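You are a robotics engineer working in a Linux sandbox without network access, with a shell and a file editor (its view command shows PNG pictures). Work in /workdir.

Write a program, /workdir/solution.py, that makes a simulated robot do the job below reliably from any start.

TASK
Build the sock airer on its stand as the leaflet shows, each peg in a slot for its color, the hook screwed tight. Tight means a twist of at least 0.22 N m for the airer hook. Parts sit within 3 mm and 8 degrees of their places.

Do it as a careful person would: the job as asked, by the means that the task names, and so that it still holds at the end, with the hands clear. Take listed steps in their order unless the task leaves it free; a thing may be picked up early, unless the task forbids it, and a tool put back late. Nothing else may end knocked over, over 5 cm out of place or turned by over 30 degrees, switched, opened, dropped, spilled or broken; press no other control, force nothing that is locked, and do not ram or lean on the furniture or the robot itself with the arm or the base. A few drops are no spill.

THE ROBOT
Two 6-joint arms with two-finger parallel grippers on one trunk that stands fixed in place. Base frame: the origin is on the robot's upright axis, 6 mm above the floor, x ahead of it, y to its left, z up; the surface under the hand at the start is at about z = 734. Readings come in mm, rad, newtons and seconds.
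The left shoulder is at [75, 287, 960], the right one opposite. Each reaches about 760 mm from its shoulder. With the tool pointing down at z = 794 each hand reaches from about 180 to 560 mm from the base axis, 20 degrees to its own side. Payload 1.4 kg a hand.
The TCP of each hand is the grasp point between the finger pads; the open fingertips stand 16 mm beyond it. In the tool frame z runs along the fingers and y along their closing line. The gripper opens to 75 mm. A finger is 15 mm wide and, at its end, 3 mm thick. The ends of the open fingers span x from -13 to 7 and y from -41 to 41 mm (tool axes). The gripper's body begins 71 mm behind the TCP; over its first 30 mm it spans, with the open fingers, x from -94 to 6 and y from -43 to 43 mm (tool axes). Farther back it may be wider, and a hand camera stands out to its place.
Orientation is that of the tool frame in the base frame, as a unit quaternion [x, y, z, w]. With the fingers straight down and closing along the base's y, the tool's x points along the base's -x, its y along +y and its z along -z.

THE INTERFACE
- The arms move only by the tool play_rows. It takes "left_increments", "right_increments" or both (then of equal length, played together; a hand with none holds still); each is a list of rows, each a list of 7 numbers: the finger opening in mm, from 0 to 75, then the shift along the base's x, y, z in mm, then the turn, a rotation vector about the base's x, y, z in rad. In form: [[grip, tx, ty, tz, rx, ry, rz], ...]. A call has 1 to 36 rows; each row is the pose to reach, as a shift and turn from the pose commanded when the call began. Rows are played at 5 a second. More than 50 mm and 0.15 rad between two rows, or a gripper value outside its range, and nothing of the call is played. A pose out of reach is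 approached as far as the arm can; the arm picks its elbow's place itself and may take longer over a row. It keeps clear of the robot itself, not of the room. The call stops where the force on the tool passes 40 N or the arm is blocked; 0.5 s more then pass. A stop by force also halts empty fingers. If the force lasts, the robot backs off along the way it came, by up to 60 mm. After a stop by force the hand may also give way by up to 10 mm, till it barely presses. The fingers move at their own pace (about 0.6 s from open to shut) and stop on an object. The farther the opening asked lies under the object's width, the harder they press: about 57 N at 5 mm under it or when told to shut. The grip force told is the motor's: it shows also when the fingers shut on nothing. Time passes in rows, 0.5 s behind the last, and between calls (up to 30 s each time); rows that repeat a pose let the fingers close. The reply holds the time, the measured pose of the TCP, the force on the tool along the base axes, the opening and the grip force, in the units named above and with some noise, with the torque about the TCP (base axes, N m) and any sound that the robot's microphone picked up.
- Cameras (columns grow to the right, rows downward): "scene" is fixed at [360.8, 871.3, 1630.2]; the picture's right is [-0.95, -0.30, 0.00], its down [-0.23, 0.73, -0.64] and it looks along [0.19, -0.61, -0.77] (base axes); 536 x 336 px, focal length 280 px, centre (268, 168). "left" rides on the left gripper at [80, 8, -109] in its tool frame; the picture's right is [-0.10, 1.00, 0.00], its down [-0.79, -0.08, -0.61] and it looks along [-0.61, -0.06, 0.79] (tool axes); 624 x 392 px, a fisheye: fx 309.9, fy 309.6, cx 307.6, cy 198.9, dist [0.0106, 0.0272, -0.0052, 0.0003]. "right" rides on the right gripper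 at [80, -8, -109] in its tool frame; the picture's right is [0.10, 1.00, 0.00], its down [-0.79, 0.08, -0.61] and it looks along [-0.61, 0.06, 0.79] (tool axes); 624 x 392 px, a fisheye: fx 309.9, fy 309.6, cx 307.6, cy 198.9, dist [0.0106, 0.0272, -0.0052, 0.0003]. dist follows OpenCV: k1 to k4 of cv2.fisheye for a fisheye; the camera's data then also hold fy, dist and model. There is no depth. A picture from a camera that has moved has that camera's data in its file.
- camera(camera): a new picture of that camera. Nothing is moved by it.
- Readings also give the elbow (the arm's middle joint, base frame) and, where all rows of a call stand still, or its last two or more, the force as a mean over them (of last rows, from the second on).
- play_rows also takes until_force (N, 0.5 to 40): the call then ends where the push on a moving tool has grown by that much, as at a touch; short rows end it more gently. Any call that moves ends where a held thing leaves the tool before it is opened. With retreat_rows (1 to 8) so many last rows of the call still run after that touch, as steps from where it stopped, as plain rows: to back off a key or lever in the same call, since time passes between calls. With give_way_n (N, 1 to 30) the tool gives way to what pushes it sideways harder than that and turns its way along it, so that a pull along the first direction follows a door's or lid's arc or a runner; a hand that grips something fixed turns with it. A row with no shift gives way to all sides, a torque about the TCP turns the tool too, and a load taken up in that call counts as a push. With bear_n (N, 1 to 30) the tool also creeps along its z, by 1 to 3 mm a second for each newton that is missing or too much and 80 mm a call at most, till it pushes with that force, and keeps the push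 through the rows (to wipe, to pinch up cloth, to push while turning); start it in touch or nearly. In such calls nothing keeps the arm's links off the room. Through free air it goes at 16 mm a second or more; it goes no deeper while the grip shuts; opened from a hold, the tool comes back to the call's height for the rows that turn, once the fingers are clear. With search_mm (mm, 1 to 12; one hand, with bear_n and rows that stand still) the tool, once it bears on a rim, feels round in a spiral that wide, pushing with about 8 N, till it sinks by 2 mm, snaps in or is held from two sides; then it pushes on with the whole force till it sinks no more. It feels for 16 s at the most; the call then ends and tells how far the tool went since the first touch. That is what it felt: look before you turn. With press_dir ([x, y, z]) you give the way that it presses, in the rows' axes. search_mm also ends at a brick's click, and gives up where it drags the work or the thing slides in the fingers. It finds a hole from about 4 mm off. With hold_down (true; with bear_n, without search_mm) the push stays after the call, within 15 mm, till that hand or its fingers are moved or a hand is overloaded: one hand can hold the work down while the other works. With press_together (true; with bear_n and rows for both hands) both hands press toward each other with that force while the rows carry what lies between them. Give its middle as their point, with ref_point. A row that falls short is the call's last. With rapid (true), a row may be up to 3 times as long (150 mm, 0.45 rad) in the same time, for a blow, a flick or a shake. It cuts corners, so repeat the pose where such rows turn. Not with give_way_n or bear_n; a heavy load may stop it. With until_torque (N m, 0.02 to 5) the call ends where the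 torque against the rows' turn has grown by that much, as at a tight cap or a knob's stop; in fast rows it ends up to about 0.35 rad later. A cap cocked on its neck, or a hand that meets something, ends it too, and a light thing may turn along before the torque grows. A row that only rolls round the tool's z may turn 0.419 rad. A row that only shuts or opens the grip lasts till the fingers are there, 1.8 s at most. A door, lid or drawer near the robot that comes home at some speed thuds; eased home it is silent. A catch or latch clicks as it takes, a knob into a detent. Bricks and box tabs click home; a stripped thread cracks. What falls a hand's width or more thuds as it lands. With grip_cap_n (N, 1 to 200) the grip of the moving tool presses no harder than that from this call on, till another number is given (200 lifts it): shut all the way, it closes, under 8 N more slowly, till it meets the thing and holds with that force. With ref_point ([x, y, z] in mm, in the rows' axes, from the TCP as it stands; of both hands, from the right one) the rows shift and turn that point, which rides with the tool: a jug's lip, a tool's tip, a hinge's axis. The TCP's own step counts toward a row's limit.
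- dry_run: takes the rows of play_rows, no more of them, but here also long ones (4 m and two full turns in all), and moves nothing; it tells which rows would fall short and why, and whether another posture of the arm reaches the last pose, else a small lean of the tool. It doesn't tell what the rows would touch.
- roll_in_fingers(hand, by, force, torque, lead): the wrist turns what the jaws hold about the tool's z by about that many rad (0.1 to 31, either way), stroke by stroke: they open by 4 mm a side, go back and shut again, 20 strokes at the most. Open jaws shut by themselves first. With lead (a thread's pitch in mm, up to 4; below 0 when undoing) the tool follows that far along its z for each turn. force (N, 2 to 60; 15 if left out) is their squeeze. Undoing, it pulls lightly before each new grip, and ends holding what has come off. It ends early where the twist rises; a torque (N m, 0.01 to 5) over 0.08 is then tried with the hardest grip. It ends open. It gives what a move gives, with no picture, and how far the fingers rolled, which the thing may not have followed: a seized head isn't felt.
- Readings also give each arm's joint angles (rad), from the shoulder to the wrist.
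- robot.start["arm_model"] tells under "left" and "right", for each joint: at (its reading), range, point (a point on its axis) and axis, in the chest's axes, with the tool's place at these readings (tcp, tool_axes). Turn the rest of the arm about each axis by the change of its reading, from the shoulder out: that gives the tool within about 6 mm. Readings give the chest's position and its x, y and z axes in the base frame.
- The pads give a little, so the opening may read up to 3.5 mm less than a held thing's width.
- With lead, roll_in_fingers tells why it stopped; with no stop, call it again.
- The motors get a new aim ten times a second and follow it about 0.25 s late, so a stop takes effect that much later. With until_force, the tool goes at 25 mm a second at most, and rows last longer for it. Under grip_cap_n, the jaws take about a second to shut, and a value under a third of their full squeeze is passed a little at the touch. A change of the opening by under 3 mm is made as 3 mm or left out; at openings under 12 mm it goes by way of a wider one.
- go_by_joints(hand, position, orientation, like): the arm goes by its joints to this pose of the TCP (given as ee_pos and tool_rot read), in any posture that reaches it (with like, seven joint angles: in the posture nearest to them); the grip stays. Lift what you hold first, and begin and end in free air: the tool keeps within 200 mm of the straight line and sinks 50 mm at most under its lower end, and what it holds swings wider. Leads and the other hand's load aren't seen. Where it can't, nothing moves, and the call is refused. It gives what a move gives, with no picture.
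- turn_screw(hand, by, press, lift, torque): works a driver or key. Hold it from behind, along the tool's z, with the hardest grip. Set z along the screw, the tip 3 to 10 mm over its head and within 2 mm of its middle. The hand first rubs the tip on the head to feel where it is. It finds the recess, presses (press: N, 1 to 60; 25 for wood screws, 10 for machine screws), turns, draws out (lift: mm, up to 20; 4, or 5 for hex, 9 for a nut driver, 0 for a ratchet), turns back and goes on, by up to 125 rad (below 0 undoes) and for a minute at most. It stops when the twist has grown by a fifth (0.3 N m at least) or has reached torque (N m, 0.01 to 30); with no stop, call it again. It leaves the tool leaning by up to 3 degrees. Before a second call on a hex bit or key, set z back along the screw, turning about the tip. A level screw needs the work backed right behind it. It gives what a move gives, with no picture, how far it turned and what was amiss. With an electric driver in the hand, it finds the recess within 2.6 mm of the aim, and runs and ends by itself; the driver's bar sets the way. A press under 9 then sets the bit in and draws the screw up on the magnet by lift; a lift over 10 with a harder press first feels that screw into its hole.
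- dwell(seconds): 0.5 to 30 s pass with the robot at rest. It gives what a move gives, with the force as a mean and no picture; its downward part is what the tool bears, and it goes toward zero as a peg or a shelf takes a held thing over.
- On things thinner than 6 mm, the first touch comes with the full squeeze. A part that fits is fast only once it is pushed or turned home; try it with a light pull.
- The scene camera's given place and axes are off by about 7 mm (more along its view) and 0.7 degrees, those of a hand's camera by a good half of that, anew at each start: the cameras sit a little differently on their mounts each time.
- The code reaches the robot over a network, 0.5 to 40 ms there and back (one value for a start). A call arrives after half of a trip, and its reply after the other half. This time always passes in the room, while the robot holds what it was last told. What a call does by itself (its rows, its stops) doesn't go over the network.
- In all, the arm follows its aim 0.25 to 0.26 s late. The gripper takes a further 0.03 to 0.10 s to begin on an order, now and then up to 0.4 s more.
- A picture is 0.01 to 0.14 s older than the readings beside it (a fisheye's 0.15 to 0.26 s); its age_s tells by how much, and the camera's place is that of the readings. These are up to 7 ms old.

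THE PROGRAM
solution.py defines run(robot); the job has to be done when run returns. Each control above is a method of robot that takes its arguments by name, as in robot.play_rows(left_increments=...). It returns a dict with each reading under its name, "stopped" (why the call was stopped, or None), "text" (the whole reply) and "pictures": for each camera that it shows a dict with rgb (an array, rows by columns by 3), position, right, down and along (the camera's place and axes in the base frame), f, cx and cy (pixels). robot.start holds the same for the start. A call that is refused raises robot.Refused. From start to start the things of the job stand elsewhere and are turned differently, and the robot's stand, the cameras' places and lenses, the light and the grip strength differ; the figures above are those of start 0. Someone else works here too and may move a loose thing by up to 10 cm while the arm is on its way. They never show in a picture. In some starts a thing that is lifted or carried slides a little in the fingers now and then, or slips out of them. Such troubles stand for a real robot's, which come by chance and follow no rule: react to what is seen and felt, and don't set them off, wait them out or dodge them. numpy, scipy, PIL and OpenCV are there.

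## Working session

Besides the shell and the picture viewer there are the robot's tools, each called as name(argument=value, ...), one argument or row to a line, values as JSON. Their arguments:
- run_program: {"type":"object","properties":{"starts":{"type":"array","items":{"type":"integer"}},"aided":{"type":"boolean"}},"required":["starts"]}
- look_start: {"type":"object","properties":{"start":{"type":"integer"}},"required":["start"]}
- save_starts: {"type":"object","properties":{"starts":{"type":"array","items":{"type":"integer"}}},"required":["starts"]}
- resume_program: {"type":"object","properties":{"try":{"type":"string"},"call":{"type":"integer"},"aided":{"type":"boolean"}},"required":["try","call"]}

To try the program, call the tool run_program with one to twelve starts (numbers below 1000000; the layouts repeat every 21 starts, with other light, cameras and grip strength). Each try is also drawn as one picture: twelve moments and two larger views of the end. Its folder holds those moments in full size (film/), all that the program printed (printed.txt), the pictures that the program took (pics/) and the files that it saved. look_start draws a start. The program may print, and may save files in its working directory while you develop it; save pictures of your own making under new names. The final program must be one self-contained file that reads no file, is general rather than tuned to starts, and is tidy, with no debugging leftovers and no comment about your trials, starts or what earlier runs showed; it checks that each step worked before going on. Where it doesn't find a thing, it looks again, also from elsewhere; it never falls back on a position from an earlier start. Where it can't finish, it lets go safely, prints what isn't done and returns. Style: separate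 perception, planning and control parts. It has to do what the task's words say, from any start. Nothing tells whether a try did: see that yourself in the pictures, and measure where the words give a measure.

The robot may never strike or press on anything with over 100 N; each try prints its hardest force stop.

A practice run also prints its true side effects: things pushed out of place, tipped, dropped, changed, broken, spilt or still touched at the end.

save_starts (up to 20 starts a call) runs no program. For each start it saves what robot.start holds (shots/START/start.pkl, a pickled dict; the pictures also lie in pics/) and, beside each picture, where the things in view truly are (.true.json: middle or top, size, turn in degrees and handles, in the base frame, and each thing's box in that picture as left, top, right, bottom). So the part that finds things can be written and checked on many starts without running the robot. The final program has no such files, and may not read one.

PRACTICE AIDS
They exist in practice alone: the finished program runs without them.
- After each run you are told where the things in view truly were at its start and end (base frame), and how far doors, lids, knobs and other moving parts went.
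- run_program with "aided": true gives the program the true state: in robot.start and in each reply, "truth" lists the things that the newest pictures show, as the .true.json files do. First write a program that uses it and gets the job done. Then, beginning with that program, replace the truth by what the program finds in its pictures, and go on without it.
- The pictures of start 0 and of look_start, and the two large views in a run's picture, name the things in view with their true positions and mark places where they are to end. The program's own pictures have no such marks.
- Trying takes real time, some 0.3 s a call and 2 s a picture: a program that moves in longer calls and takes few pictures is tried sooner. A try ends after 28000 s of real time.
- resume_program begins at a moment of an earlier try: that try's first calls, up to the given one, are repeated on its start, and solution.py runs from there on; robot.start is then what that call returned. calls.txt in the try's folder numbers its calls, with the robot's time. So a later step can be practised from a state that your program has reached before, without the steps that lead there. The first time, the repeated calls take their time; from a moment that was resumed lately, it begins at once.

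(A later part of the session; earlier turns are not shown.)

```bash
cd /workdir && cat src/d_pictures.py src/e_world.py
```

```text
# =============================================================================
# Perception 1: pictures, and the edges in them that a model of the scene predicts.
# =============================================================================

# Colours of top faces against a white table, by material.
COLOURS = np.array([(1.0, 1.0, 1.0), (0.98, 0.84, 0.52), (0.56, 0.37, 0.24), (0.40, 0.41, 0.47), (0.7, 0.7, 0.7),
                    (1.0, 0.88, 0.33), (0.26, 0.45, 0.80), (0.76, 0.22, 0.18), (0.36, 0.68, 0.43)])
GAMMA = 1.7
SIDE_SHADE = 0.68
LIGHTNESS_WEIGHT = 0.55


def features(rgb):
    """Log lightness, yellowness and redness."""
    r, g, b = np.moveaxis(np.maximum(rgb, 0) + 0.05, -1, 0)
    return np.stack([LIGHTNESS_WEIGHT * np.log((r + g + b) / 3), np.log((r + g) / (2 * b)), np.log(r / g)], -1)


class Lens:
    def __init__(self, data):
        self.f = np.array([data['f'], data.get('fy', data['f'])])
        self.centre = np.array([data['cx'], data['cy']])
        self.k = np.array(data['dist'])
        self.size = np.array(data['rgb'].shape[1::-1])

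    def bend(self, t):
        k, t2 = self.k, t * t
        return (t * (1 + t2 * (k[0] + t2 * (k[1] + t2 * (k[2] + t2 * k[3])))),
                1 + t2 * (3 * k[0] + t2 * (5 * k[1] + t2 * (7 * k[2] + 9 * t2 * k[3]))))

    def project(self, p):
        r = np.hypot(p[..., 0], p[..., 1]) + 1e-9
        return self.centre + self.f * p[..., :2] * (self.bend(np.arctan2(r, p[..., 2]))[0] / r)[..., None]

    def jacobian(self, p):
        """Pixels per mm along the camera's axes: (n, 2, 3)."""
        return np.stack([self.project(p + 0.05 * e) - self.project(p - 0.05 * e) for e in np.eye(3)], -1) * 10

    def rays(self, uv):
        xy = (np.asarray(uv, float) - self.centre) / self.f
        r = np.linalg.norm(xy, axis=-1) + 1e-9
        t = r.copy()
        for _ in range(5):
            value, slope = self.bend(t)
            t = t - (value - r) / slope
        return np.concatenate([xy * (np.sin(t) / r)[..., None], np.cos(t)[..., None]], -1)


def cast(solids, origin, rays):
    """First hits of rays on (shape, pose, scale) solids: distance, material, how far the face looks up."""
    depth = np.full(len(rays), np.inf)
    material = np.full(len(rays), TABLE)
    up = np.ones(len(rays))
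    for shape, t, scale in solids:
        o = (origin - t[:3, 3]) @ t[:3, :3] / scale
        d = rays @ t[:3, :3] / scale + 1e-12
        a, b = (shape.low - o) / d, (shape.high - o) / d
        near = np.flatnonzero(np.maximum(np.minimum(a, b).max(1), 0) < np.maximum(a, b).min(1))
        if not len(near):
            continue
        normals = shape.planes[..., :3]
        rate = np.einsum('skc,nc->nsk', normals, d[near]) + 1e-12
        crossing = -(normals @ o + shape.planes[..., 3]) / rate
        entries = np.where(rate < 0, crossing, -np.inf)
        enter = entries.max(2)
        enter[(enter > np.where(rate > 0, crossing, np.inf).min(2)) | (enter < 0)] = np.inf
        rows, piece = np.arange(len(near)), enter.argmin(1)
        closer = enter[rows, piece] < depth[near]
        rows, piece, near = rows[closer], piece[closer], near[closer]
        depth[near], material[near] = enter[rows, piece], shape.material[piece]
        up[near] = np.abs(normals[piece, entries[rows, piece].argmax(1)] @ t[2, :3])
    return depth, material, up


@dataclass
class Edges:
    """Edge samples of one body in one picture. Point and tangent are in the body's frame."""
    point: np.ndarray
    tangent: np.ndarray
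    pixel: np.ndarray
    normal: np.ndarray
    rounding: np.ndarray
    contrast: np.ndarray

    def pick(self, keep):
        return Edges(*(values[keep] for values in vars(self).values()))


class Picture:
    def __init__(self, data, mount, gap):
        self.lens = Lens(data)
        rgb = data['rgb'].astype(np.float32)
        self.mask_gripper(mount, gap)
        some = rgb[::4, ::4][self.free[::4, ::4]]
        paleness = some.min(1)
        low, high = np.percentile(paleness, (65, 95))
        self.rgb = rgb / np.median(some[(paleness >= low) & (paleness <= high)], axis=0).astype(np.float32)
        self.light = self.rgb ** GAMMA
        self.features = features(cv2.GaussianBlur(self.rgb, (0, 0), 0.6)).astype(np.float32)

    def mask_gripper(self, mount, gap, margin=2):
        width, height = self.lens.size
        hidden = np.zeros((height, width), np.uint8)
        rail = self.lens.project(apply(inv(mount), np.linspace((8, -64, -59), (8, 64, -59), 12)))
        outlines = [self.lens.project(apply(inv(mount), finger_outline(side, gap))) for side in (-1, 1)]
        for outline in outlines + [np.r_[rail, [(rail[-1, 0], height), (rail[0, 0], height)]]]:
            cv2.fillPoly(hidden, [outline.round().astype(np.int32)], 1)
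        v, u = np.mgrid[:height, :width]
        in_lens = np.hypot(u - self.lens.centre[0], v - self.lens.centre[1]) < 1.12 * self.lens.f[0]
        self.free = in_lens & (cv2.dilate(hidden, np.ones((2 * margin + 1,) * 2, np.uint8)) == 0)

    def is_free(self, uv):
        inside = np.all((uv > 2) & (uv < self.lens.size - 3), axis=-1)
        u, v = np.moveaxis(np.where(inside[..., None], uv, 0).round().astype(int), -1, 0)
        return inside & self.free[v, u]

    @staticmethod
    def sample(image, uv):
        return cv2.remap(image, uv.astype(np.float32), None, cv2.INTER_LINEAR, borderMode=cv2.BORDER_REPLICATE)

    def predict_edges(self, camera, solid, solids):
        """The edges of a body that show from this camera pose, with the contrast to expect across them."""
        shape, t, scale = solid
        e = shape.edges
        to_camera = inv(camera) @ t
        p = apply(to_camera, e[:, :3] * scale)
        tangent, face_a, face_b = (e[:, k:k + 3] @ to_camera[:3, :3].T for k in (3, 6, 9))
        view = unit(p)
        front_a, front_b = -(face_a * view).sum(1), -(face_b * view).sum(1)
        is_hole, radius = e[:, 12] < 0, np.maximum(e[:, 12], 0)
        crease = (front_a > 0) & (front_b > 0)
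        keep = np.where(is_hole, front_a > 0.25, np.maximum(front_a, front_b) > 0.02) & ~(crease & (radius > 0))
        keep &= (view[:, 2] > 0.3) & (np.abs((tangent * view).sum(1)) < 0.97) & self.is_free(self.lens.project(p))
        index = np.flatnonzero(keep)
        p, tangent, face_a, face_b, view, is_hole, radius = (
            v[index] for v in (p, tangent, face_a, face_b, view, is_hole, radius))
        across = unit(np.cross(tangent, view))
        across *= np.where((across * (face_a + face_b)).sum(1) < 0, -1, 1)[:, None]
        jacobian = self.lens.jacobian(p)
        along = unit(np.einsum('nij,nj->ni', jacobian, tangent))
        normal = np.c_[-along[:, 1], along[:, 0]]
        gain = np.einsum('ni,nij,nj->n', normal, jacobian, across)
        normal *= np.sign(gain)[:, None]
        rounding = np.abs(gain) * radius * scale
        pixel = self.lens.project(p) + normal * rounding[:, None]

        distance = np.linalg.norm(p, axis=1)
        offsets = np.stack([-1.6 - 0.5 * rounding, 1.6 + 0.5 * rounding, 0 * rounding - 0.05], 1)
        rays = self.lens.rays(pixel[:, None] + offsets[..., None] * normal[:, None]).reshape(-1, 3)
        depth, material, up = (v.reshape(-1, 3) for v in cast(solids, camera[:3, 3], rays @ camera[:3, :3].T))
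        colour = COLOURS[material[:, :2]] * (SIDE_SHADE + (1 - SIDE_SHADE) * up[:, :2])[..., None]
        contrast = features(colour[:, 1]) - features(colour[:, 0])
        inward = np.sign(np.einsum('ni,nij,nj->n', normal, jacobian, face_b))
        contrast[is_hole] = np.outer(inward[is_hole], (-0.4, 0, 0))
        seen = (depth[:, 2] > distance - 2.5 - 3 * radius) & (depth[:, :2].min(1) > distance - 14)
        seen &= (material[:, :2] != STEEL).all(1) & (material[:, :2] == e[index, 13:14]).any(1)
        seen &= np.linalg.norm(contrast, axis=1) > 0.1
        return Edges(e[index, :3], e[index, 3:6], pixel, normal, rounding, contrast).pick(seen)

    def find_edges(self, edges, reach):
        """Moves each predicted edge onto the best step of the expected kind within `reach` pixels."""
        if not len(edges.point):
            return edges
        steps = np.arange(-2 * int(reach + 3.5), 2 * int(reach + 3.5) + 1) / 2
        uv = edges.pixel[:, None] + steps[:, None] * edges.normal[:, None]
        size = np.linalg.norm(edges.contrast, axis=1)
        profile = np.einsum('nkc,nc->nk', self.sample(self.features, uv), edges.contrast / size[:, None])
        rise = np.zeros_like(profile)
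        rise[:, 2:-2] = (profile[:, 4:] - profile[:, :-4]) / size[:, None]
        peak = (rise >= np.roll(rise, 1, 1)) & (rise > np.roll(rise, -1, 1)) & (rise > 0.22) & (np.abs(steps) <= reach)
        score = np.where(peak & self.is_free(uv), np.minimum(rise, 0.8) * np.exp(-0.7 * (steps / reach) ** 2), 0)
        best = score.argmax(1)
        found = score.max(1) > 0
        edges, offset = edges.pick(found), steps[best[found]]
        if not len(offset):
            return edges
        near = np.arange(-4, 5) / 2
        for _ in range(2):
            rgb = self.sample(self.light, edges.pixel[:, None] + (offset[:, None] + near)[..., None] * edges.normal[:, None])
            step = rgb[:, -2:].mean(1) - rgb[:, :2].mean(1)
            slope = np.maximum(np.einsum('nkc,nc->nk', np.diff(rgb, axis=1), step), 0) ** 2 + 1e-12
            offset = offset + slope @ (near[1:] - 0.25) / slope.sum(1)
        edges.pixel = edges.pixel + offset[:, None] * edges.normal
        return edges


# =============================================================================
# Perception 2: one Kalman filter over the arms' errors, the kit's scale and every body's pose.
# =============================================================================

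PIXEL_SIGMA = 0.5
FULL_WEIGHT_EDGES = 40


def sigmas(x, y, z, roll, pitch, yaw):
    return np.array([x, y, z, roll * DEG, pitch * DEG, yaw * DEG])


@dataclass(eq=False)
class Body:
    """A thing whose pose is kept relative to its parent: the table (None), another body or an arm."""
    name: str
    shape: Shape
    block: slice
    parent: object = None
    local: np.ndarray = None
    sigma: np.ndarray = None

    @property
    def root(self):
        return self.parent.root if isinstance(self.parent, Body) else self


@dataclass
class Posture:
    """What an arm reads, and the way each joint last went."""
    q: np.ndarray
    last_way: np.ndarray
    gap: float


@dataclass
class View:
    arm: Arm
    posture: Posture
    picture: Picture
    support: dict = field(default_factory=dict)


class World:
    SCALE, HEIGHT = 2 * len(ERROR_SIGMA), 2 * len(ERROR_SIGMA) + 1

    def __init__(self, start, table_guess):
        n = len(ERROR_SIGMA)
        self.arms = {side: Arm(start, side) for side in HANDS}
        self.blocks = {self.arms[side]: slice(k * n, (k + 1) * n) for k, side in enumerate(HANDS)}
        self.postures, self.last_seen_from = {}, {}
        self.bodies = []
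        self.sigma = np.r_[ERROR_SIGMA, ERROR_SIGMA, 0.06, 10.0]
        self.cov = np.diag(self.sigma ** 2)
        self.set_state(np.r_[np.zeros(2 * n), 1.0, table_guess])

    def set_state(self, x):
        self.x = x
        self.scale, self.table = x[self.SCALE], x[self.HEIGHT]
        for arm, block in self.blocks.items():
            arm.errors = x[block]

    # ----- bodies

    def declare(self, name, shape):
        """A body that has no place yet."""
        body = Body(name, shape, slice(len(self.x), len(self.x) + 6))
        self.set_state(np.r_[self.x, np.zeros(6)])
        self.cov = np.pad(self.cov, (0, 6))
        return body

    def attach(self, body, parent, local, sigma):
        """Gives a body a new place, forgetting what was known of the old one."""
        body.parent, body.local, body.sigma = parent, np.array(local), sigma
        self.cov[body.block] = 0
        self.cov[:, body.block] = 0
        self.loosen(body, sigma)
        if body not in self.bodies:
            self.bodies.append(body)

    def loosen(self, body, sigma):
        self.cov[body.block, body.block] += np.diag(sigma ** 2)

    def lose(self, body):
        if body in self.bodies:
            self.bodies.remove(body)

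    def local_pose(self, body):
        d = self.x[body.block]
        return body.local @ pose(d[:3], rot(d[3:]))

    def sized(self, t):
        return pose(t[:3, 3] * self.scale, t[:3, :3])

    def tool(self, arm):
        posture = self.postures[arm]
        return arm.true_tool(posture.q, posture.last_way)

    def pose_of(self, body):
        return self.placed(body.parent, self.local_pose(body))

    def local_to(self, parent, t):
        """A pose in the world as one relative to a parent."""
        if parent is None:
            return shifted(t, -Z * self.table)
        if isinstance(parent, Arm):
            return inv(self.tool(parent)) @ t
        t = inv(self.pose_of(parent)) @ t
        return pose(t[:3, 3] / self.scale, t[:3, :3])

    def placed(self, parent, local):
        if parent is None:
            return shifted(local, Z * self.table)
        if isinstance(parent, Arm):
            return self.tool(parent) @ local
        return self.pose_of(parent) @ self.sized(local)

    def solid(self, body):
        return body.shape, self.pose_of(body), self.scale

    def camera(self, view):
        return view.arm.true_tool(view.posture.q, view.posture.last_way) @ view.arm.mount()

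    # ----- how things move with the state: rows are a twist about the world's origin, and growth

    @staticmethod
    def twist_at(point):
        return np.block([[np.eye(3), skew(point)], [np.zeros((3, 3)), np.eye(3)]])

    def arm_motion(self, arm, posture, with_mount):
        def place(errors):
            t = arm.true_tool(posture.q, posture.last_way, errors)
            return t @ arm.mount(errors) if with_mount else t

        here = place(arm.errors)
        steps = np.array([place(arm.errors + step) for step in 1e-5 * np.eye(len(ERROR_SIGMA))])
        spin = steps[:, :3, :3] @ here[:3, :3].T
        motion = np.zeros((7, len(self.x)))
        motion[:6, self.blocks[arm]] = self.twist_at(here[:3, 3]) @ np.c_[
            steps[:, :3, 3] - here[:3, 3], spin[:, 2, 1], spin[:, 0, 2], spin[:, 1, 0]].T * 1e5
        return motion

    def body_motion(self, body, tool_motions):
        t = self.pose_of(body)
        if isinstance(body.parent, Body):
            motion = self.body_motion(body.parent, tool_motions)
        else:
            motion = np.zeros((7, len(self.x)))
            if body.parent is None:
                motion[2, self.HEIGHT] = 1
            else:
                if body.parent not in tool_motions:
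                    tool_motions[body.parent] = self.arm_motion(body.parent, self.postures[body.parent], False)
                motion += tool_motions[body.parent]
            motion[:3, self.SCALE], motion[6, self.SCALE] = -t[:3, 3] / self.scale, 1 / self.scale
        motion[:6, body.block] = self.twist_at(t[:3, 3]) @ np.kron(np.eye(2), t[:3, :3])
        return motion

    def relative_motions(self, view, bodies):
        camera, tools = self.arm_motion(view.arm, view.posture, True), {}
        return {body: self.body_motion(body, tools) - camera for body in bodies}

    # ----- measuring

    def arrive(self, view):
        """What an arm's error model doesn't explain changes as the arm goes elsewhere."""
        before = self.last_seen_from.get(view.arm)
        self.last_seen_from[view.arm] = view.posture.q
        if before is not None:
            distance = norm(view.posture.q - before)
            kept = math.exp(-distance / 0.6 - min(0.08, 40 * distance))
            block = np.arange(len(self.x))[self.blocks[view.arm]][DRIFT]
            self.x[block] *= kept
            self.cov[block] *= kept
            self.cov[:, block] *= kept
            self.cov[block, block] += (1 - kept ** 2) * ERROR_SIGMA[DRIFT] ** 2

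    def residuals(self, view, body, edges):
        """How far found edges lie from the model's, and how that goes with the body's motion."""
        camera, lens = self.camera(view), view.picture.lens
        points = apply(self.pose_of(body), edges.point * self.scale)
        seen = apply(inv(camera), points)
        miss = ((edges.pixel - lens.project(seen)) * edges.normal).sum(1) - edges.rounding
        gain = np.einsum('ni,nij->nj', edges.normal, lens.jacobian(seen)) @ camera[:3, :3].T
        return miss, np.c_[gain, np.cross(points, gain), (points * gain).sum(1)]

    def solve(self, view, matches, prior, spreads):
        """Moves the state to the best fit of prior and edges; returns the information in the edges."""
        motions = self.relative_motions(view, matches)
        information = np.zeros_like(self.cov)
        for spread in spreads:
            information, pull = np.zeros_like(self.cov), np.zeros(len(self.x))
            for body, edges in matches.items():
                miss, gain = self.residuals(view, body, edges)
                weight = 1 / (1 + (miss / (2 * spread)) ** 2) ** 2
                weight *= min(1, FULL_WEIGHT_EDGES / (weight.sum() + 1e-9)) / spread ** 2
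                used = np.flatnonzero(np.any(motions[body], axis=0))
                rows = gain @ motions[body][:, used]
                information[np.ix_(used, used)] += rows.T @ (rows * weight[:, None])
                pull[used] += rows.T @ (weight * miss)
            self.move_to_best(prior, information, pull)
        return information

    def move_to_best(self, prior, information, pull):
        pull = pull + information @ (self.x - prior)
        self.set_state(prior + self.cov @ np.linalg.solve(np.eye(len(prior)) + information @ self.cov, pull))

    def commit(self, information):
        cov = np.linalg.solve(np.eye(len(self.x)) + self.cov @ information, self.cov)
        self.cov = (cov + cov.T) / 2
        for body in self.bodies:
            body.local = self.local_pose(body)
            self.x[body.block] = 0

    def fit_points(self, view, body, points, pixels, spread):
        """Fits points of a body, in its own frame, to where they show."""
        n, prior = len(points), self.x.copy()
        edges = Edges(np.tile(points, (2, 1)), np.zeros((2 * n, 3)), np.tile(pixels, (2, 1)), np.repeat(np.eye(2), n, 0),
                      np.zeros(2 * n), np.zeros((2 * n, 3)))
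        for factor in (30, 8, 2, 1):
            information = self.solve(view, {body: edges}, prior, [factor * spread])
        self.commit(information)

    def fit_fingers(self, view):
        """Finds how the camera sits on the gripper from the outline of the open fingers."""
        picture, arm, prior = view.picture, view.arm, self.x.copy()
        outlines = [finger_outline(side, view.posture.gap)[4:-11] for side in (-1, 1)]
        points = np.concatenate([(outline[1:] + outline[:-1]) / 2 for outline in outlines])
        steps = np.concatenate([side * np.diff(outline, axis=0) for side, outline in zip((-1, 1), outlines)])
        block = np.arange(len(prior))[self.blocks[arm]][MOUNT]
        picture.free = np.ones_like(picture.free)
        for reach in (20, 12, 6, 3, 2):
            mount = arm.mount()
            pixel = picture.lens.project(apply(inv(mount), points))
            along = unit(picture.lens.project(apply(inv(mount), points + 0.1 * steps)) - pixel)
            edges = picture.find_edges(Edges(points, steps, pixel, along[:, ::-1] * (1, -1), np.zeros(len(points)),
                                             np.tile((0.6, 0, 0), (len(points), 1))), reach)
            seen = apply(inv(mount), edges.point)
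            miss = ((edges.pixel - picture.lens.project(seen)) * edges.normal).sum(1)
            gain = -np.einsum('ni,nij->nj', edges.normal, picture.lens.jacobian(seen)) @ mount[:3, :3].T
            rows = np.zeros((len(miss), len(prior)))
            rows[:, block] = np.c_[gain, np.cross(edges.point - mount[:3, 3], gain)]
            weight = 0.2 / (1 + (miss / (reach / 2)) ** 2) ** 2
            information = rows.T @ (rows * weight[:, None])
            self.move_to_best(prior, information, rows.T @ (weight * miss))
        self.commit(information)
        picture.mask_gripper(arm.mount(), view.posture.gap)

    def fit(self, view, bodies=None, reaches=(7, 3.5, 2)):
        """Fits the model's edges to a picture. A body that doesn't show as expected is left out."""
        bodies = list(self.bodies if bodies is None else bodies)
        prior, picture = self.x.copy(), view.picture
        while True:
            for reach in reaches:
                camera, solids = self.camera(view), {body: self.solid(body) for body in self.bodies}
                expected = {body: picture.predict_edges(camera, solids[body], solids.values()) for body in bodies}
                expected = {body: edges for body, edges in expected.items() if len(edges.point) >= 6}
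                matches = {body: picture.find_edges(edges, reach) for body, edges in expected.items()}
                information = self.solve(view, matches, prior, [max(PIXEL_SIGMA, reach / k) for k in (2.5, 4, 7)])
            for body, edges in matches.items():
                view.support[body] = Support.of(expected[body], edges.pick(np.abs(self.residuals(view, body, edges)[0]) < 1.2))
            bodies = [body for body in matches if view.support[body].share > 0.4]
            if len(bodies) == len(matches):
                return self.commit(information)
            self.set_state(prior.copy())

    def save(self):
        return self.x.copy(), self.cov.copy(), [(body, body.parent, body.local) for body in self.bodies]

    def restore(self, saved):
        x, cov, places = saved
        self.set_state(x.copy())
        self.cov = cov.copy()
        self.bodies = [body for body, _, _ in places]
        for body, parent, local in places:
            body.parent, body.local = parent, local

    def start_over(self):
        """Keeps the estimates as starting values but forgets how sure they were."""
        sigma = np.r_[self.sigma, np.zeros(len(self.x) - len(self.sigma))]
        for body in self.bodies:
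            sigma[body.block] = body.sigma
        self.cov = np.diag(sigma ** 2)

    def anchor(self, body):
        """Pins the frame to the table and to a body that doesn't move."""
        information = np.zeros_like(self.cov)
        for k, sigma in ((self.HEIGHT, 0.01), (body.block.start, 0.01), (body.block.start + 1, 0.01), (body.block.start + 5, 1e-4)):
            information[k, k] = sigma ** -2
        self.commit(information)


@dataclass
class Support:
    """How many edges of a body should show in a picture, and what share of them does; also for its crosswise edges alone."""
    count: int = 0
    share: float = 0.0
    cross_count: int = 0
    cross_share: float = 0.0

    @staticmethod
    def of(expected, found):
        cross, cross_found = (int((np.abs(edges.tangent[:, 0]) < 0.7).sum()) for edges in (expected, found))
        return Support(len(expected.point), len(found.point) / len(expected.point), cross, cross_found / max(cross, 1))

    @staticmethod
    def pooled(supports):
        count, cross = sum(s.count for s in supports), sum(s.cross_count for s in supports)
        return Support(count, sum(s.count * s.share for s in supports) / max(count, 1),
                       cross, sum(s.cross_count * s.cross_share for s in supports) / max(cross, 1))

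    @property
    def good(self):
        return self.share > 0.55 and (self.cross_share > 0.45 or self.cross_count < 5)
```

```bash
cd /workdir && cat src/g_space.py src/h_grasps.py src/j_control.py
```

```text
# =============================================================================
# Planning 1: free space, ways through it, and places to look from.
# =============================================================================

TRUNK = pose((-20, 0, 700)), np.array([150.0, 400.0, 230.0])
FAR = 60.0


def poses(positions, rotations):
    t = np.tile(np.eye(4), np.broadcast_shapes(np.shape(positions)[:-1], np.shape(rotations)[:-2]) + (1, 1))
    t[..., :3, 3], t[..., :3, :3] = positions, rotations
    return t


def shape_balls(shape, scale):
    """Points along the edges of a shape's bounds, as balls."""
    points = []
    for lo, hi in shape.bounds:
        longest = np.argmax(hi - lo)
        points += itertools.product(*(np.linspace(lo[k], hi[k], 2 + int((hi[k] - lo[k]) / 14) * (k == longest)) for k in range(3)))
    return np.c_[np.array(points) * scale, np.zeros(len(points))]


def carried(balls, t):
    return np.c_[apply(t, balls[:, :3]), balls[:, 3]]


class Space:
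    """The table and boxes on it. Solids are (shape, pose, scale)."""

    def __init__(self, floor, solids, fixtures=(TRUNK,)):
        boxes = [*fixtures] + [(t @ pose(scale * (lo + hi) / 2), scale * (hi - lo) / 2)
                               for shape, t, scale in solids for lo, hi in shape.bounds]
        self.floor = floor
        self.frames, self.halves = np.array([inv(t) for t, _ in boxes]), np.array([half for _, half in boxes])

    def box_distances(self, points, near=slice(None)):
        frames = self.frames[near]
        local = (points @ frames[:, :3, :3].reshape(-1, 3).T).reshape(len(points), -1, 3) + frames[:, :3, 3]
        beyond = np.abs(local) - self.halves[near]
        return np.sqrt((np.maximum(beyond, 0) ** 2).sum(2)) + np.minimum(beyond.max(2), 0)

    def clearance(self, t, balls, floor=True):
        """The least distance of balls that ride with each pose from anything, up to FAR."""
        middle = (balls[:, :3].min(0) + balls[:, :3].max(0)) / 2
        size = (np.linalg.norm(balls[:, :3] - middle, axis=1) + balls[:, 3]).max()
        result = []
        for one in np.reshape(t, (-1, 4, 4)):
            points = apply(one, balls[:, :3])
            lowest = (points[:, 2] - balls[:, 3]).min()
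            least = min(FAR, lowest - self.floor if floor else FAR)
            near = self.box_distances(apply(one, middle[None]))[0] < size + FAR
            if near.any():
                least = min(least, (self.box_distances(points, near).min(1) - balls[:, 3]).min())
            result.append(least)
        return np.reshape(result, np.shape(t)[:-2])


def joint_line(arm, waypoints, length=32.0, turn=0.11):
    """Postures along straight lines in joint space, in steps of at most this length and turn; without the first."""
    path = []
    for a, b in zip(waypoints[:-1], waypoints[1:]):
        t = arm.fk(np.linspace(a, b, 9))
        spin = np.arccos(np.clip((np.einsum('nij,nij->n', t[1:, :3, :3], t[:-1, :3, :3]) - 1) / 2, -1, 1))
        steps = 8 * max(np.linalg.norm(np.diff(t[:, :3, 3], axis=0), axis=1).max() / length, spin.max() / turn)
        path.append(np.linspace(a, b, max(1, math.ceil(steps)) + 1)[1:])
    return np.concatenate(path)


def find_way(arm, start, goal, space, balls):
    """Waypoints from one posture to another that keep clear, by raising the arm as far as needed."""
    ends = space.clearance(arm.true_tool(np.array([start, goal])), balls)
    places = arm.fk(np.array([start, goal]))[:, :3, 3]

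    def raised(q, height, back):
        t = arm.fk(q)
        inward = unit((arm.foot - t[:3, 3]) * (1, 1, 0))
        for extra in range(0, 130, 10):
            via = arm.ik(shifted(t, Z * height + inward * (back + extra)))
            if via[2] > min(q[2], 0.55):
                break
        return np.clip(via, arm.low + 0.03, arm.high - 0.03)

    best = (-np.inf, None)
    for top, back in ((None, 0), (25, 0), (60, 0), (100, 20), (150, 40), (100, 110), (210, 60)):
        waypoints = [start, goal]
        if top is not None:
            waypoints[1:1] = [raised(q, places[:, 2].max() + top - place[2], back) for q, place in zip((start, goal), places)]
        path = joint_line(arm, waypoints, 16, 0.08)
        away = np.linalg.norm(arm.fk(path)[:, None, :3, 3] - places, axis=2)
        needed = np.minimum(24, (np.minimum(ends, 24) - 4 + 0.2 * away).min(1))
        spare = (space.clearance(arm.true_tool(path), balls) - needed).min()
        if spare > best[0]:
            best = spare, waypoints
        if spare >= 0:
            break
    return best[1] if best[0] > -10 else None


def posture_at(arm, azimuth, radius, height, pitch, roll=0.0):
    """The posture with the tool leaning outward at this place; azimuth is toward the arm's own side."""
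    heading = rot(Z * arm.sign * azimuth)
    t = pose(arm.foot + heading @ (radius, 0, height), heading @ rot(-Y * pitch) @ rot(Z * roll) @ DOWN)
    return np.clip(arm.ik(t), arm.low + 0.1, arm.high - 0.1)


def viewpoints(arm, lens, point, distance, roll=None):
    """Postures that show a point ahead of the fingers, the steepest and nearest first."""
    rolls = np.arange(-105, 106, 35) * DEG if roll is None else [roll]
    pitch, lean, spin, away = grid(np.arange(-10, 56, 8) * DEG, np.arange(-24, 25, 12) * DEG, rolls, distance * np.array([1, 1.15, 1.35, 1.6, 2]))
    heading = math.atan2(*(point - arm.foot)[1::-1])
    r = turns(2, heading) @ turns(1, -pitch) @ turns(0, lean) @ turns(2, spin) @ DOWN
    mount = arm.mount()
    sight = r @ (mount[:3, :3] @ lens.rays(lens.centre - (0, 0.27 * lens.f[1])))
    q = arm.readings_for(poses(point - sight * away[:, None] - r @ mount[:3, 3], r))
    cost = away / distance + 2.5 * (1 + sight[:, 2]) + 0.15 * np.abs(spin) + 0.3 * np.abs(lean)
    return q[[k for k in np.argsort(cost) if arm.slack(q[k]) > 0.1 and q[k, 2] > 0.6]]
# =============================================================================
# Planning 2: ways to hold a part, and which of them take it from where it is to where it belongs.
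# =============================================================================

JAW_PLAY, HOVER = 12.0, 22.0
TIP_REACH, TIP_HALF_WIDTH = 15.5, 6.0
REGRASP_COST, MOST_LEGS = 3.0, 3


@dataclass
class Grasps:
    """Tool poses in the part's frame, what speaks against each, and the part's width between the pads."""
    tools: np.ndarray
    costs: np.ndarray
    width: float

    @staticmethod
    def pinch(points, closings, up, tilts, room, width):
        """Pinches at these points, with the tool tilted about the closing line and its tips at most `room` under the point."""
        tools, costs = [], []
        for (point, cost), closing, side, tilt in itertools.product(points, closings, (1, -1), np.asarray(tilts) * DEG):
            y = side * unit(closing - up * (closing @ up))
            r = np.c_[np.cross(y, -up), y, -up] @ rot(Y * tilt)
            back = max(3.0, TIP_REACH + (TIP_HALF_WIDTH * abs(math.sin(tilt)) - room) / math.cos(tilt))
            tools.append(pose(point - back * r[:, 2], r))
            costs.append(cost + 0.8 * (tilt + 10 * DEG) ** 2)
        return Grasps(np.array(tools), np.array(costs), width)

    def pick(self, keep):
        return Grasps(self.tools[keep], self.costs[keep], self.width)


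def grasps_for(shape, scale, up):
    """How a part can be pinched while this direction of its frame points up."""
    tilts = range(-56, 57, 4)
    if shape is HOOK:
        points = [(scale * Z * KNOB_HEIGHT / 2, 0)]
        if up[2] > 0.8:
            closings = ring(1, 0, 36)[6:13]
            grasps = Grasps.pinch(points, closings, Z, tilts, scale * KNOB_HEIGHT / 2 - 2, 1.95 * scale * KNOB_RADIUS)
        else:
            grasps = Grasps.pinch(points, [np.cross(up, Z)], up, tilts, scale * KNOB_RADIUS - 5, 1.95 * scale * KNOB_RADIUS)
    elif shape in PEGS.values():
        points = [(scale * Z * CAP[2] / 2, 0)]
        across = int(abs(up[1]) < 0.7)
        room = CAP[2 if up[2] > 0.7 else 1 - across] * scale / 2 - 2.5
        grasps = Grasps.pinch(points, [np.eye(3)[across]], up, tilts, room, CAP[across] * scale)
    else:
        half, height = shape.bounds[0, 1, 0] - 9, shape.bounds[0, 1, 2]
        points = [(scale * np.array([x, 0, height / 2]), (x / 110) ** 2) for x in np.linspace(-half, half, 2 * round(half / 14) + 1)]
        grasps = Grasps.pinch(points, [Y], Z * np.sign(up[2]), range(-56, 57, 7), scale * height / 2 - 2, scale * STRIP_WIDTH)
    alone = Space(-np.inf, [(shape, np.eye(4), scale)], fixtures=())
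    return grasps.pick(alone.clearance(grasps.tools, gripper_balls(grasps.width + JAW_PLAY)) > 1.5)


@dataclass(eq=False)
class Station:
    """Where a part is taken or put down: its pose on a parent (None: the table), and how deep pins or a slot guide it."""
    parent: object
    local: np.ndarray
    place: np.ndarray
    depth: float = 0.0
    cost: float = 0.0
    play: float = JAW_PLAY
    body: Body = None

    @property
    def lift(self):
        return self.depth + HOVER


@dataclass
class Leg:
    arm: Arm
    grasp: np.ndarray
    width: float
    source: Station
    goal: Station


def reach_costs(arm, tools, lifts):
    """What speaks against working at these tool poses and straight above them; infinite out of reach."""
    cost = 0
    for share in (0, 1):
        raised = tools.copy()
        raised[..., 2, 3] += share * lifts
        q = arm.readings_for(raised)
        slack = arm.slack(q)
        wrist = np.linalg.norm((arm.chain(q)[..., 3, :] - arm.foot)[..., :2], axis=-1)
        strain = 2 * np.maximum(0, 0.9 - q[..., 2]) + 3 * np.maximum(0, 0.25 - slack) + 0.3 * (q[..., 4] - math.pi / 2) ** 2
        cost = np.maximum(cost, np.where((slack > 0.05) & (wrist > 170), strain, np.inf))
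    return cost


def plan_route(arms, grasps, space, sources, goals, stops=(), later_space=None):
    """The cheapest chain of legs from a source to a goal by way of stops, and its cost.

    With a later space, the part has to go to a stop first, and all but its first pick-up has to fit into that space.
    """
    stations = [*sources, *goals, *stops]
    places, lifts, fees = (np.array([getattr(station, k) for station in stations]) for k in ('place', 'lift', 'cost'))
    tools = places[:, None] @ grasps.tools
    table = np.concatenate([reach_costs(arm, tools, lifts[:, None]) + grasps.costs / 2 for arm in arms], 1) + fees[:, None]
    first, last, between = np.split(np.arange(len(stations)), [len(sources), len(sources) + len(goals)])
    count, checked = len(grasps.tools), set()

    def check(station, grasp):
        checked.add((station, grasp))
        balls, around = gripper_balls(grasps.width + stations[station].play), space if station in first else later_space or space
        tool, tips = tools[station, grasp], balls[:, 2] > 8
        room = around.clearance(np.array([shifted(tool, Z * lifts[station] * share) for share in (0, 0.5, 1)]), balls[~tips]).min()
        free = min(room, around.clearance(tool, balls[tips]) + 1) > 2
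        table[station, grasp::count] += 0.12 * max(0, 10 - room) if free else np.inf

    while True:
        rows, arrived, trail, best = first, np.zeros(len(first)), [], (np.inf, None)
        for _ in range(MOST_LEGS):
            options = arrived[:, None] + table[rows]
            holding = options.min(0)
            origin = rows[options.argmin(0)]
            ends = holding + table[last]
            if ends.min() < best[0] and (trail or not later_space):
                goal, way = np.unravel_index(ends.argmin(), ends.shape)
                legs = [(origin[way], way, last[goal])]
                for earlier_origin, ways in trail[::-1]:
                    stop = legs[0][0]
                    legs.insert(0, (earlier_origin[ways[stop - between[0]]], ways[stop - between[0]], stop))
                best = ends.min(), legs
            if not len(between) or best[0] < holding.min() + REGRASP_COST:
                break
            options = holding + table[between]
            trail.append((origin, options.argmin(1)))
            rows, arrived = between, options.min(1) + REGRASP_COST
        if best[1] is None:
            return np.inf, None
        open_points = {(station, way % count) for a, way, b in best[1] for station in (a, b)} - checked
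        if not open_points:
            return best[0], [Leg(arms[way // count], grasps.tools[way % count], grasps.width, stations[a], stations[b])
                             for a, way, b in best[1]]
        for station, grasp in open_points:
            check(station, grasp)


def free_places(top, room, balls, attitudes, near, count):
    """Poses for a part on the table, picked from all over the cells that have room; with each, the room it leaves."""
    rng = np.random.default_rng(0)
    cells = np.argwhere(room > 30)
    if not len(cells):
        return []
    centres = top.xy[tuple(cells[rng.integers(len(cells), size=60 * count)].T)]
    places = (poses(np.c_[centres, np.zeros(len(centres))], turns(2, rng.uniform(0, 2 * math.pi, len(centres))))
              @ np.array(attitudes)[rng.integers(len(attitudes), size=len(centres))])
    points = np.einsum('nij,kj->nki', places[:, :2, :3], balls[:, :3]) + places[:, None, :2, 3]
    left = room[top.cells(points @ (1, 1j))].min(1)
    order = np.argsort(np.linalg.norm(centres - near[:2], axis=1) * rng.uniform(0.1, 1, len(centres)) + 1e6 * (left < 18))
    return [(places[k], left[k]) for k in order[:count] if left[k] >= 18]
# =============================================================================
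# Control: one hand's moves, on soft joints with friction.
# =============================================================================

MOST_ROWS = 36


class Trouble(Exception):
    """A step that didn't work out."""


class Hand:
    def __init__(self, robot, world, side):
        self.robot, self.world, self.side, self.arm = robot, world, side, world.arms[side]
        self.reply, self.grip = robot.start, FULL_GAP
        self.view = self.held = self.held_width = None
        self.aim = self.arm.joints_from(robot.start)
        world.postures[self.arm] = Posture(self.aim, np.zeros(6), robot.start[side + '_finger_gap'])
        data = robot.start['pictures'][side]
        axes = Rotation.from_matrix(np.array([data['right'], data['down'], data['along']]).T).as_matrix()
        self.arm.camera_mount = inv(self.arm.fk(self.aim)) @ pose(data['position'], axes)
        self.lens = Lens(data)

    @property
    def q(self):
        return self.world.postures[self.arm].q

    @property
    def gap(self):
        return self.world.postures[self.arm].gap

    @property
    def tool(self):
        return self.world.tool(self.arm)

    def look(self):
        data = self.robot.camera(camera=self.side)['pictures'][self.side]
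        return View(self.arm, self.world.postures[self.arm], Picture(data, self.arm.mount(), self.gap))

    def play(self, aims, **options):
        """Plays rows that command these postures. Returns why they were cut short, or None."""
        for first in range(0, len(aims), MOST_ROWS):
            part, here = aims[first:first + MOST_ROWS], self.arm.fk(self.aim)
            rows = [[float(self.grip), *difference(t, here).tolist()] for t in self.arm.fk(part)]
            self.reply = self.robot.play_rows(**{self.side + '_increments': rows}, **options)
            before, q = self.world.postures[self.arm], self.arm.joints_from(self.reply)
            last_way = before.last_way
            for step in (np.diff(part, axis=0) if np.abs(q - before.q).max() > 0.05 and len(part) > 1 else [q - before.q]):
                last_way = np.clip(last_way + step / 0.0015, -1, 1)
            self.world.postures[self.arm] = Posture(q, last_way, self.reply[self.side + '_finger_gap'])
            trouble = self.reply['stopped'] or ('short' if 'out of reach' in self.reply['text'] else None)
            self.aim = q if trouble else part[-1]
            if trouble:
                return trouble
        return None

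    def travel(self, waypoints):
        path = joint_line(self.arm, [self.aim, *waypoints[1:]])
        return self.play(np.r_[path[:-1], np.linspace(path[-2] if len(path) > 1 else self.aim, path[-1], 6)[[3, 5]]])

    def set_grip(self, gap, **options):
        self.grip = float(np.clip(gap, 0, FULL_GAP))
        return self.play(np.array([self.aim] * 3), **options)

    def exerted(self, components):
        """The force or twist that best explains by how much the command leads, friction included."""
        leads = self.arm.jacobian(self.q)[components] / STIFFNESS / FRICTION_LEAD
        return np.linalg.lstsq(leads.T, (self.aim - self.q) / FRICTION_LEAD, rcond=None)[0]

    @property
    def push(self):
        return -self.exerted([0, 1, 2])[2]

    @property
    def twist(self):
        return self.exerted([0, 1, 2, 5])[3]

    def line_to(self, tool, step):
        d = difference(tool, self.tool)
        rows = max(1, math.ceil(max(norm(d[:3]) / step, norm(d[3:]) / 0.08)))
        return [nudged(self.tool, d * (k + 1) / rows) for k in range(rows)]

    def glide(self, tools, push=0.0, twist=0.0, **options):
        """Moves through these true poses, pushing down so hard and allowing for the joints' friction."""
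        q = self.arm.readings_for(np.array([self.tool, *tools]))
        q += self.q - q[0]
        leads = [self.arm.lead_for(one, -push * Z, twist) for one in q[1:]] + FRICTION_LEAD * np.tanh(np.diff(q, axis=0) / 0.004)
        return self.play_smoothly(q[1:] + leads, **options)

    def play_smoothly(self, aims, **options):
        aims = np.clip(aims, self.arm.low, self.arm.high)
        return self.play(np.r_[joint_line(self.arm, [self.aim, aims[0]], 12, 0.08), aims[1:]], **options)

    def move_to(self, tool, push=0.0, step=10.0):
        return self.glide(self.line_to(tool, step), push)

    def press(self, push):
        """Pushes straight down where the tool is, and no longer to any side."""
        return self.glide([self.tool], push)

    def nudge(self, d, step=10.0):
        """Shifts and turns the command, which goes on leading as it does."""
        q = self.arm.readings_for(np.array([self.tool, *self.line_to(nudged(self.tool, d), step)]))
        return self.play_smoothly(self.aim + q[1:] - q[0])

    def settle(self, tool, tolerance=0.5, tries=7):
        """Works the tool up to a pose against the joints' friction. Tells whether it got there."""
        for attempt in range(tries + 1):
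            d = difference(tool, self.tool)
            if max(norm(d[:2]), abs(d[2]) / 2.5, 100 * norm(d[3:])) < tolerance * (1 + attempt / 10):
                return True
            if attempt == tries or (attempt and norm(self.exerted([0, 1, 2])) > 6):
                break
            self.nudge(d * (1 if norm(d[:3]) > 5 else 0.6))
        return norm(d[:3]) < 2.5

    def lower(self, tool, guided, push):
        """Goes down toward a pose until it stops, steering as long as it is higher than `guided`. Returns the height left."""
        for _ in range(20):
            d = difference(tool, self.tool)
            if self.push > 3.0 or d[2] > 0:
                self.press(push)
                if difference(tool, self.tool)[2] - d[2] < 1 or d[2] > -1.5:
                    break
                self.press(1.5)
            elif -d[2] > guided - 2:
                self.nudge(np.r_[0.5 * d[:2], -3.5, 0.5 * d[3:]])
            else:
                self.nudge(np.r_[0, 0, max(d[2] - 4, -14), 0, 0, 0], 5)
        return self.tool[2, 3] - tool[2, 3]

    def feel_for_hole(self):
        self.play(np.array([self.aim] * 3), bear_n=7, search_mm=4, press_dir=[0, 0, -1])
        self.aim = self.q + self.arm.lead_for(self.q, -np.array(self.reply.get(self.side + '_mean force', self.reply[self.side + '_ft_force'])))
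```

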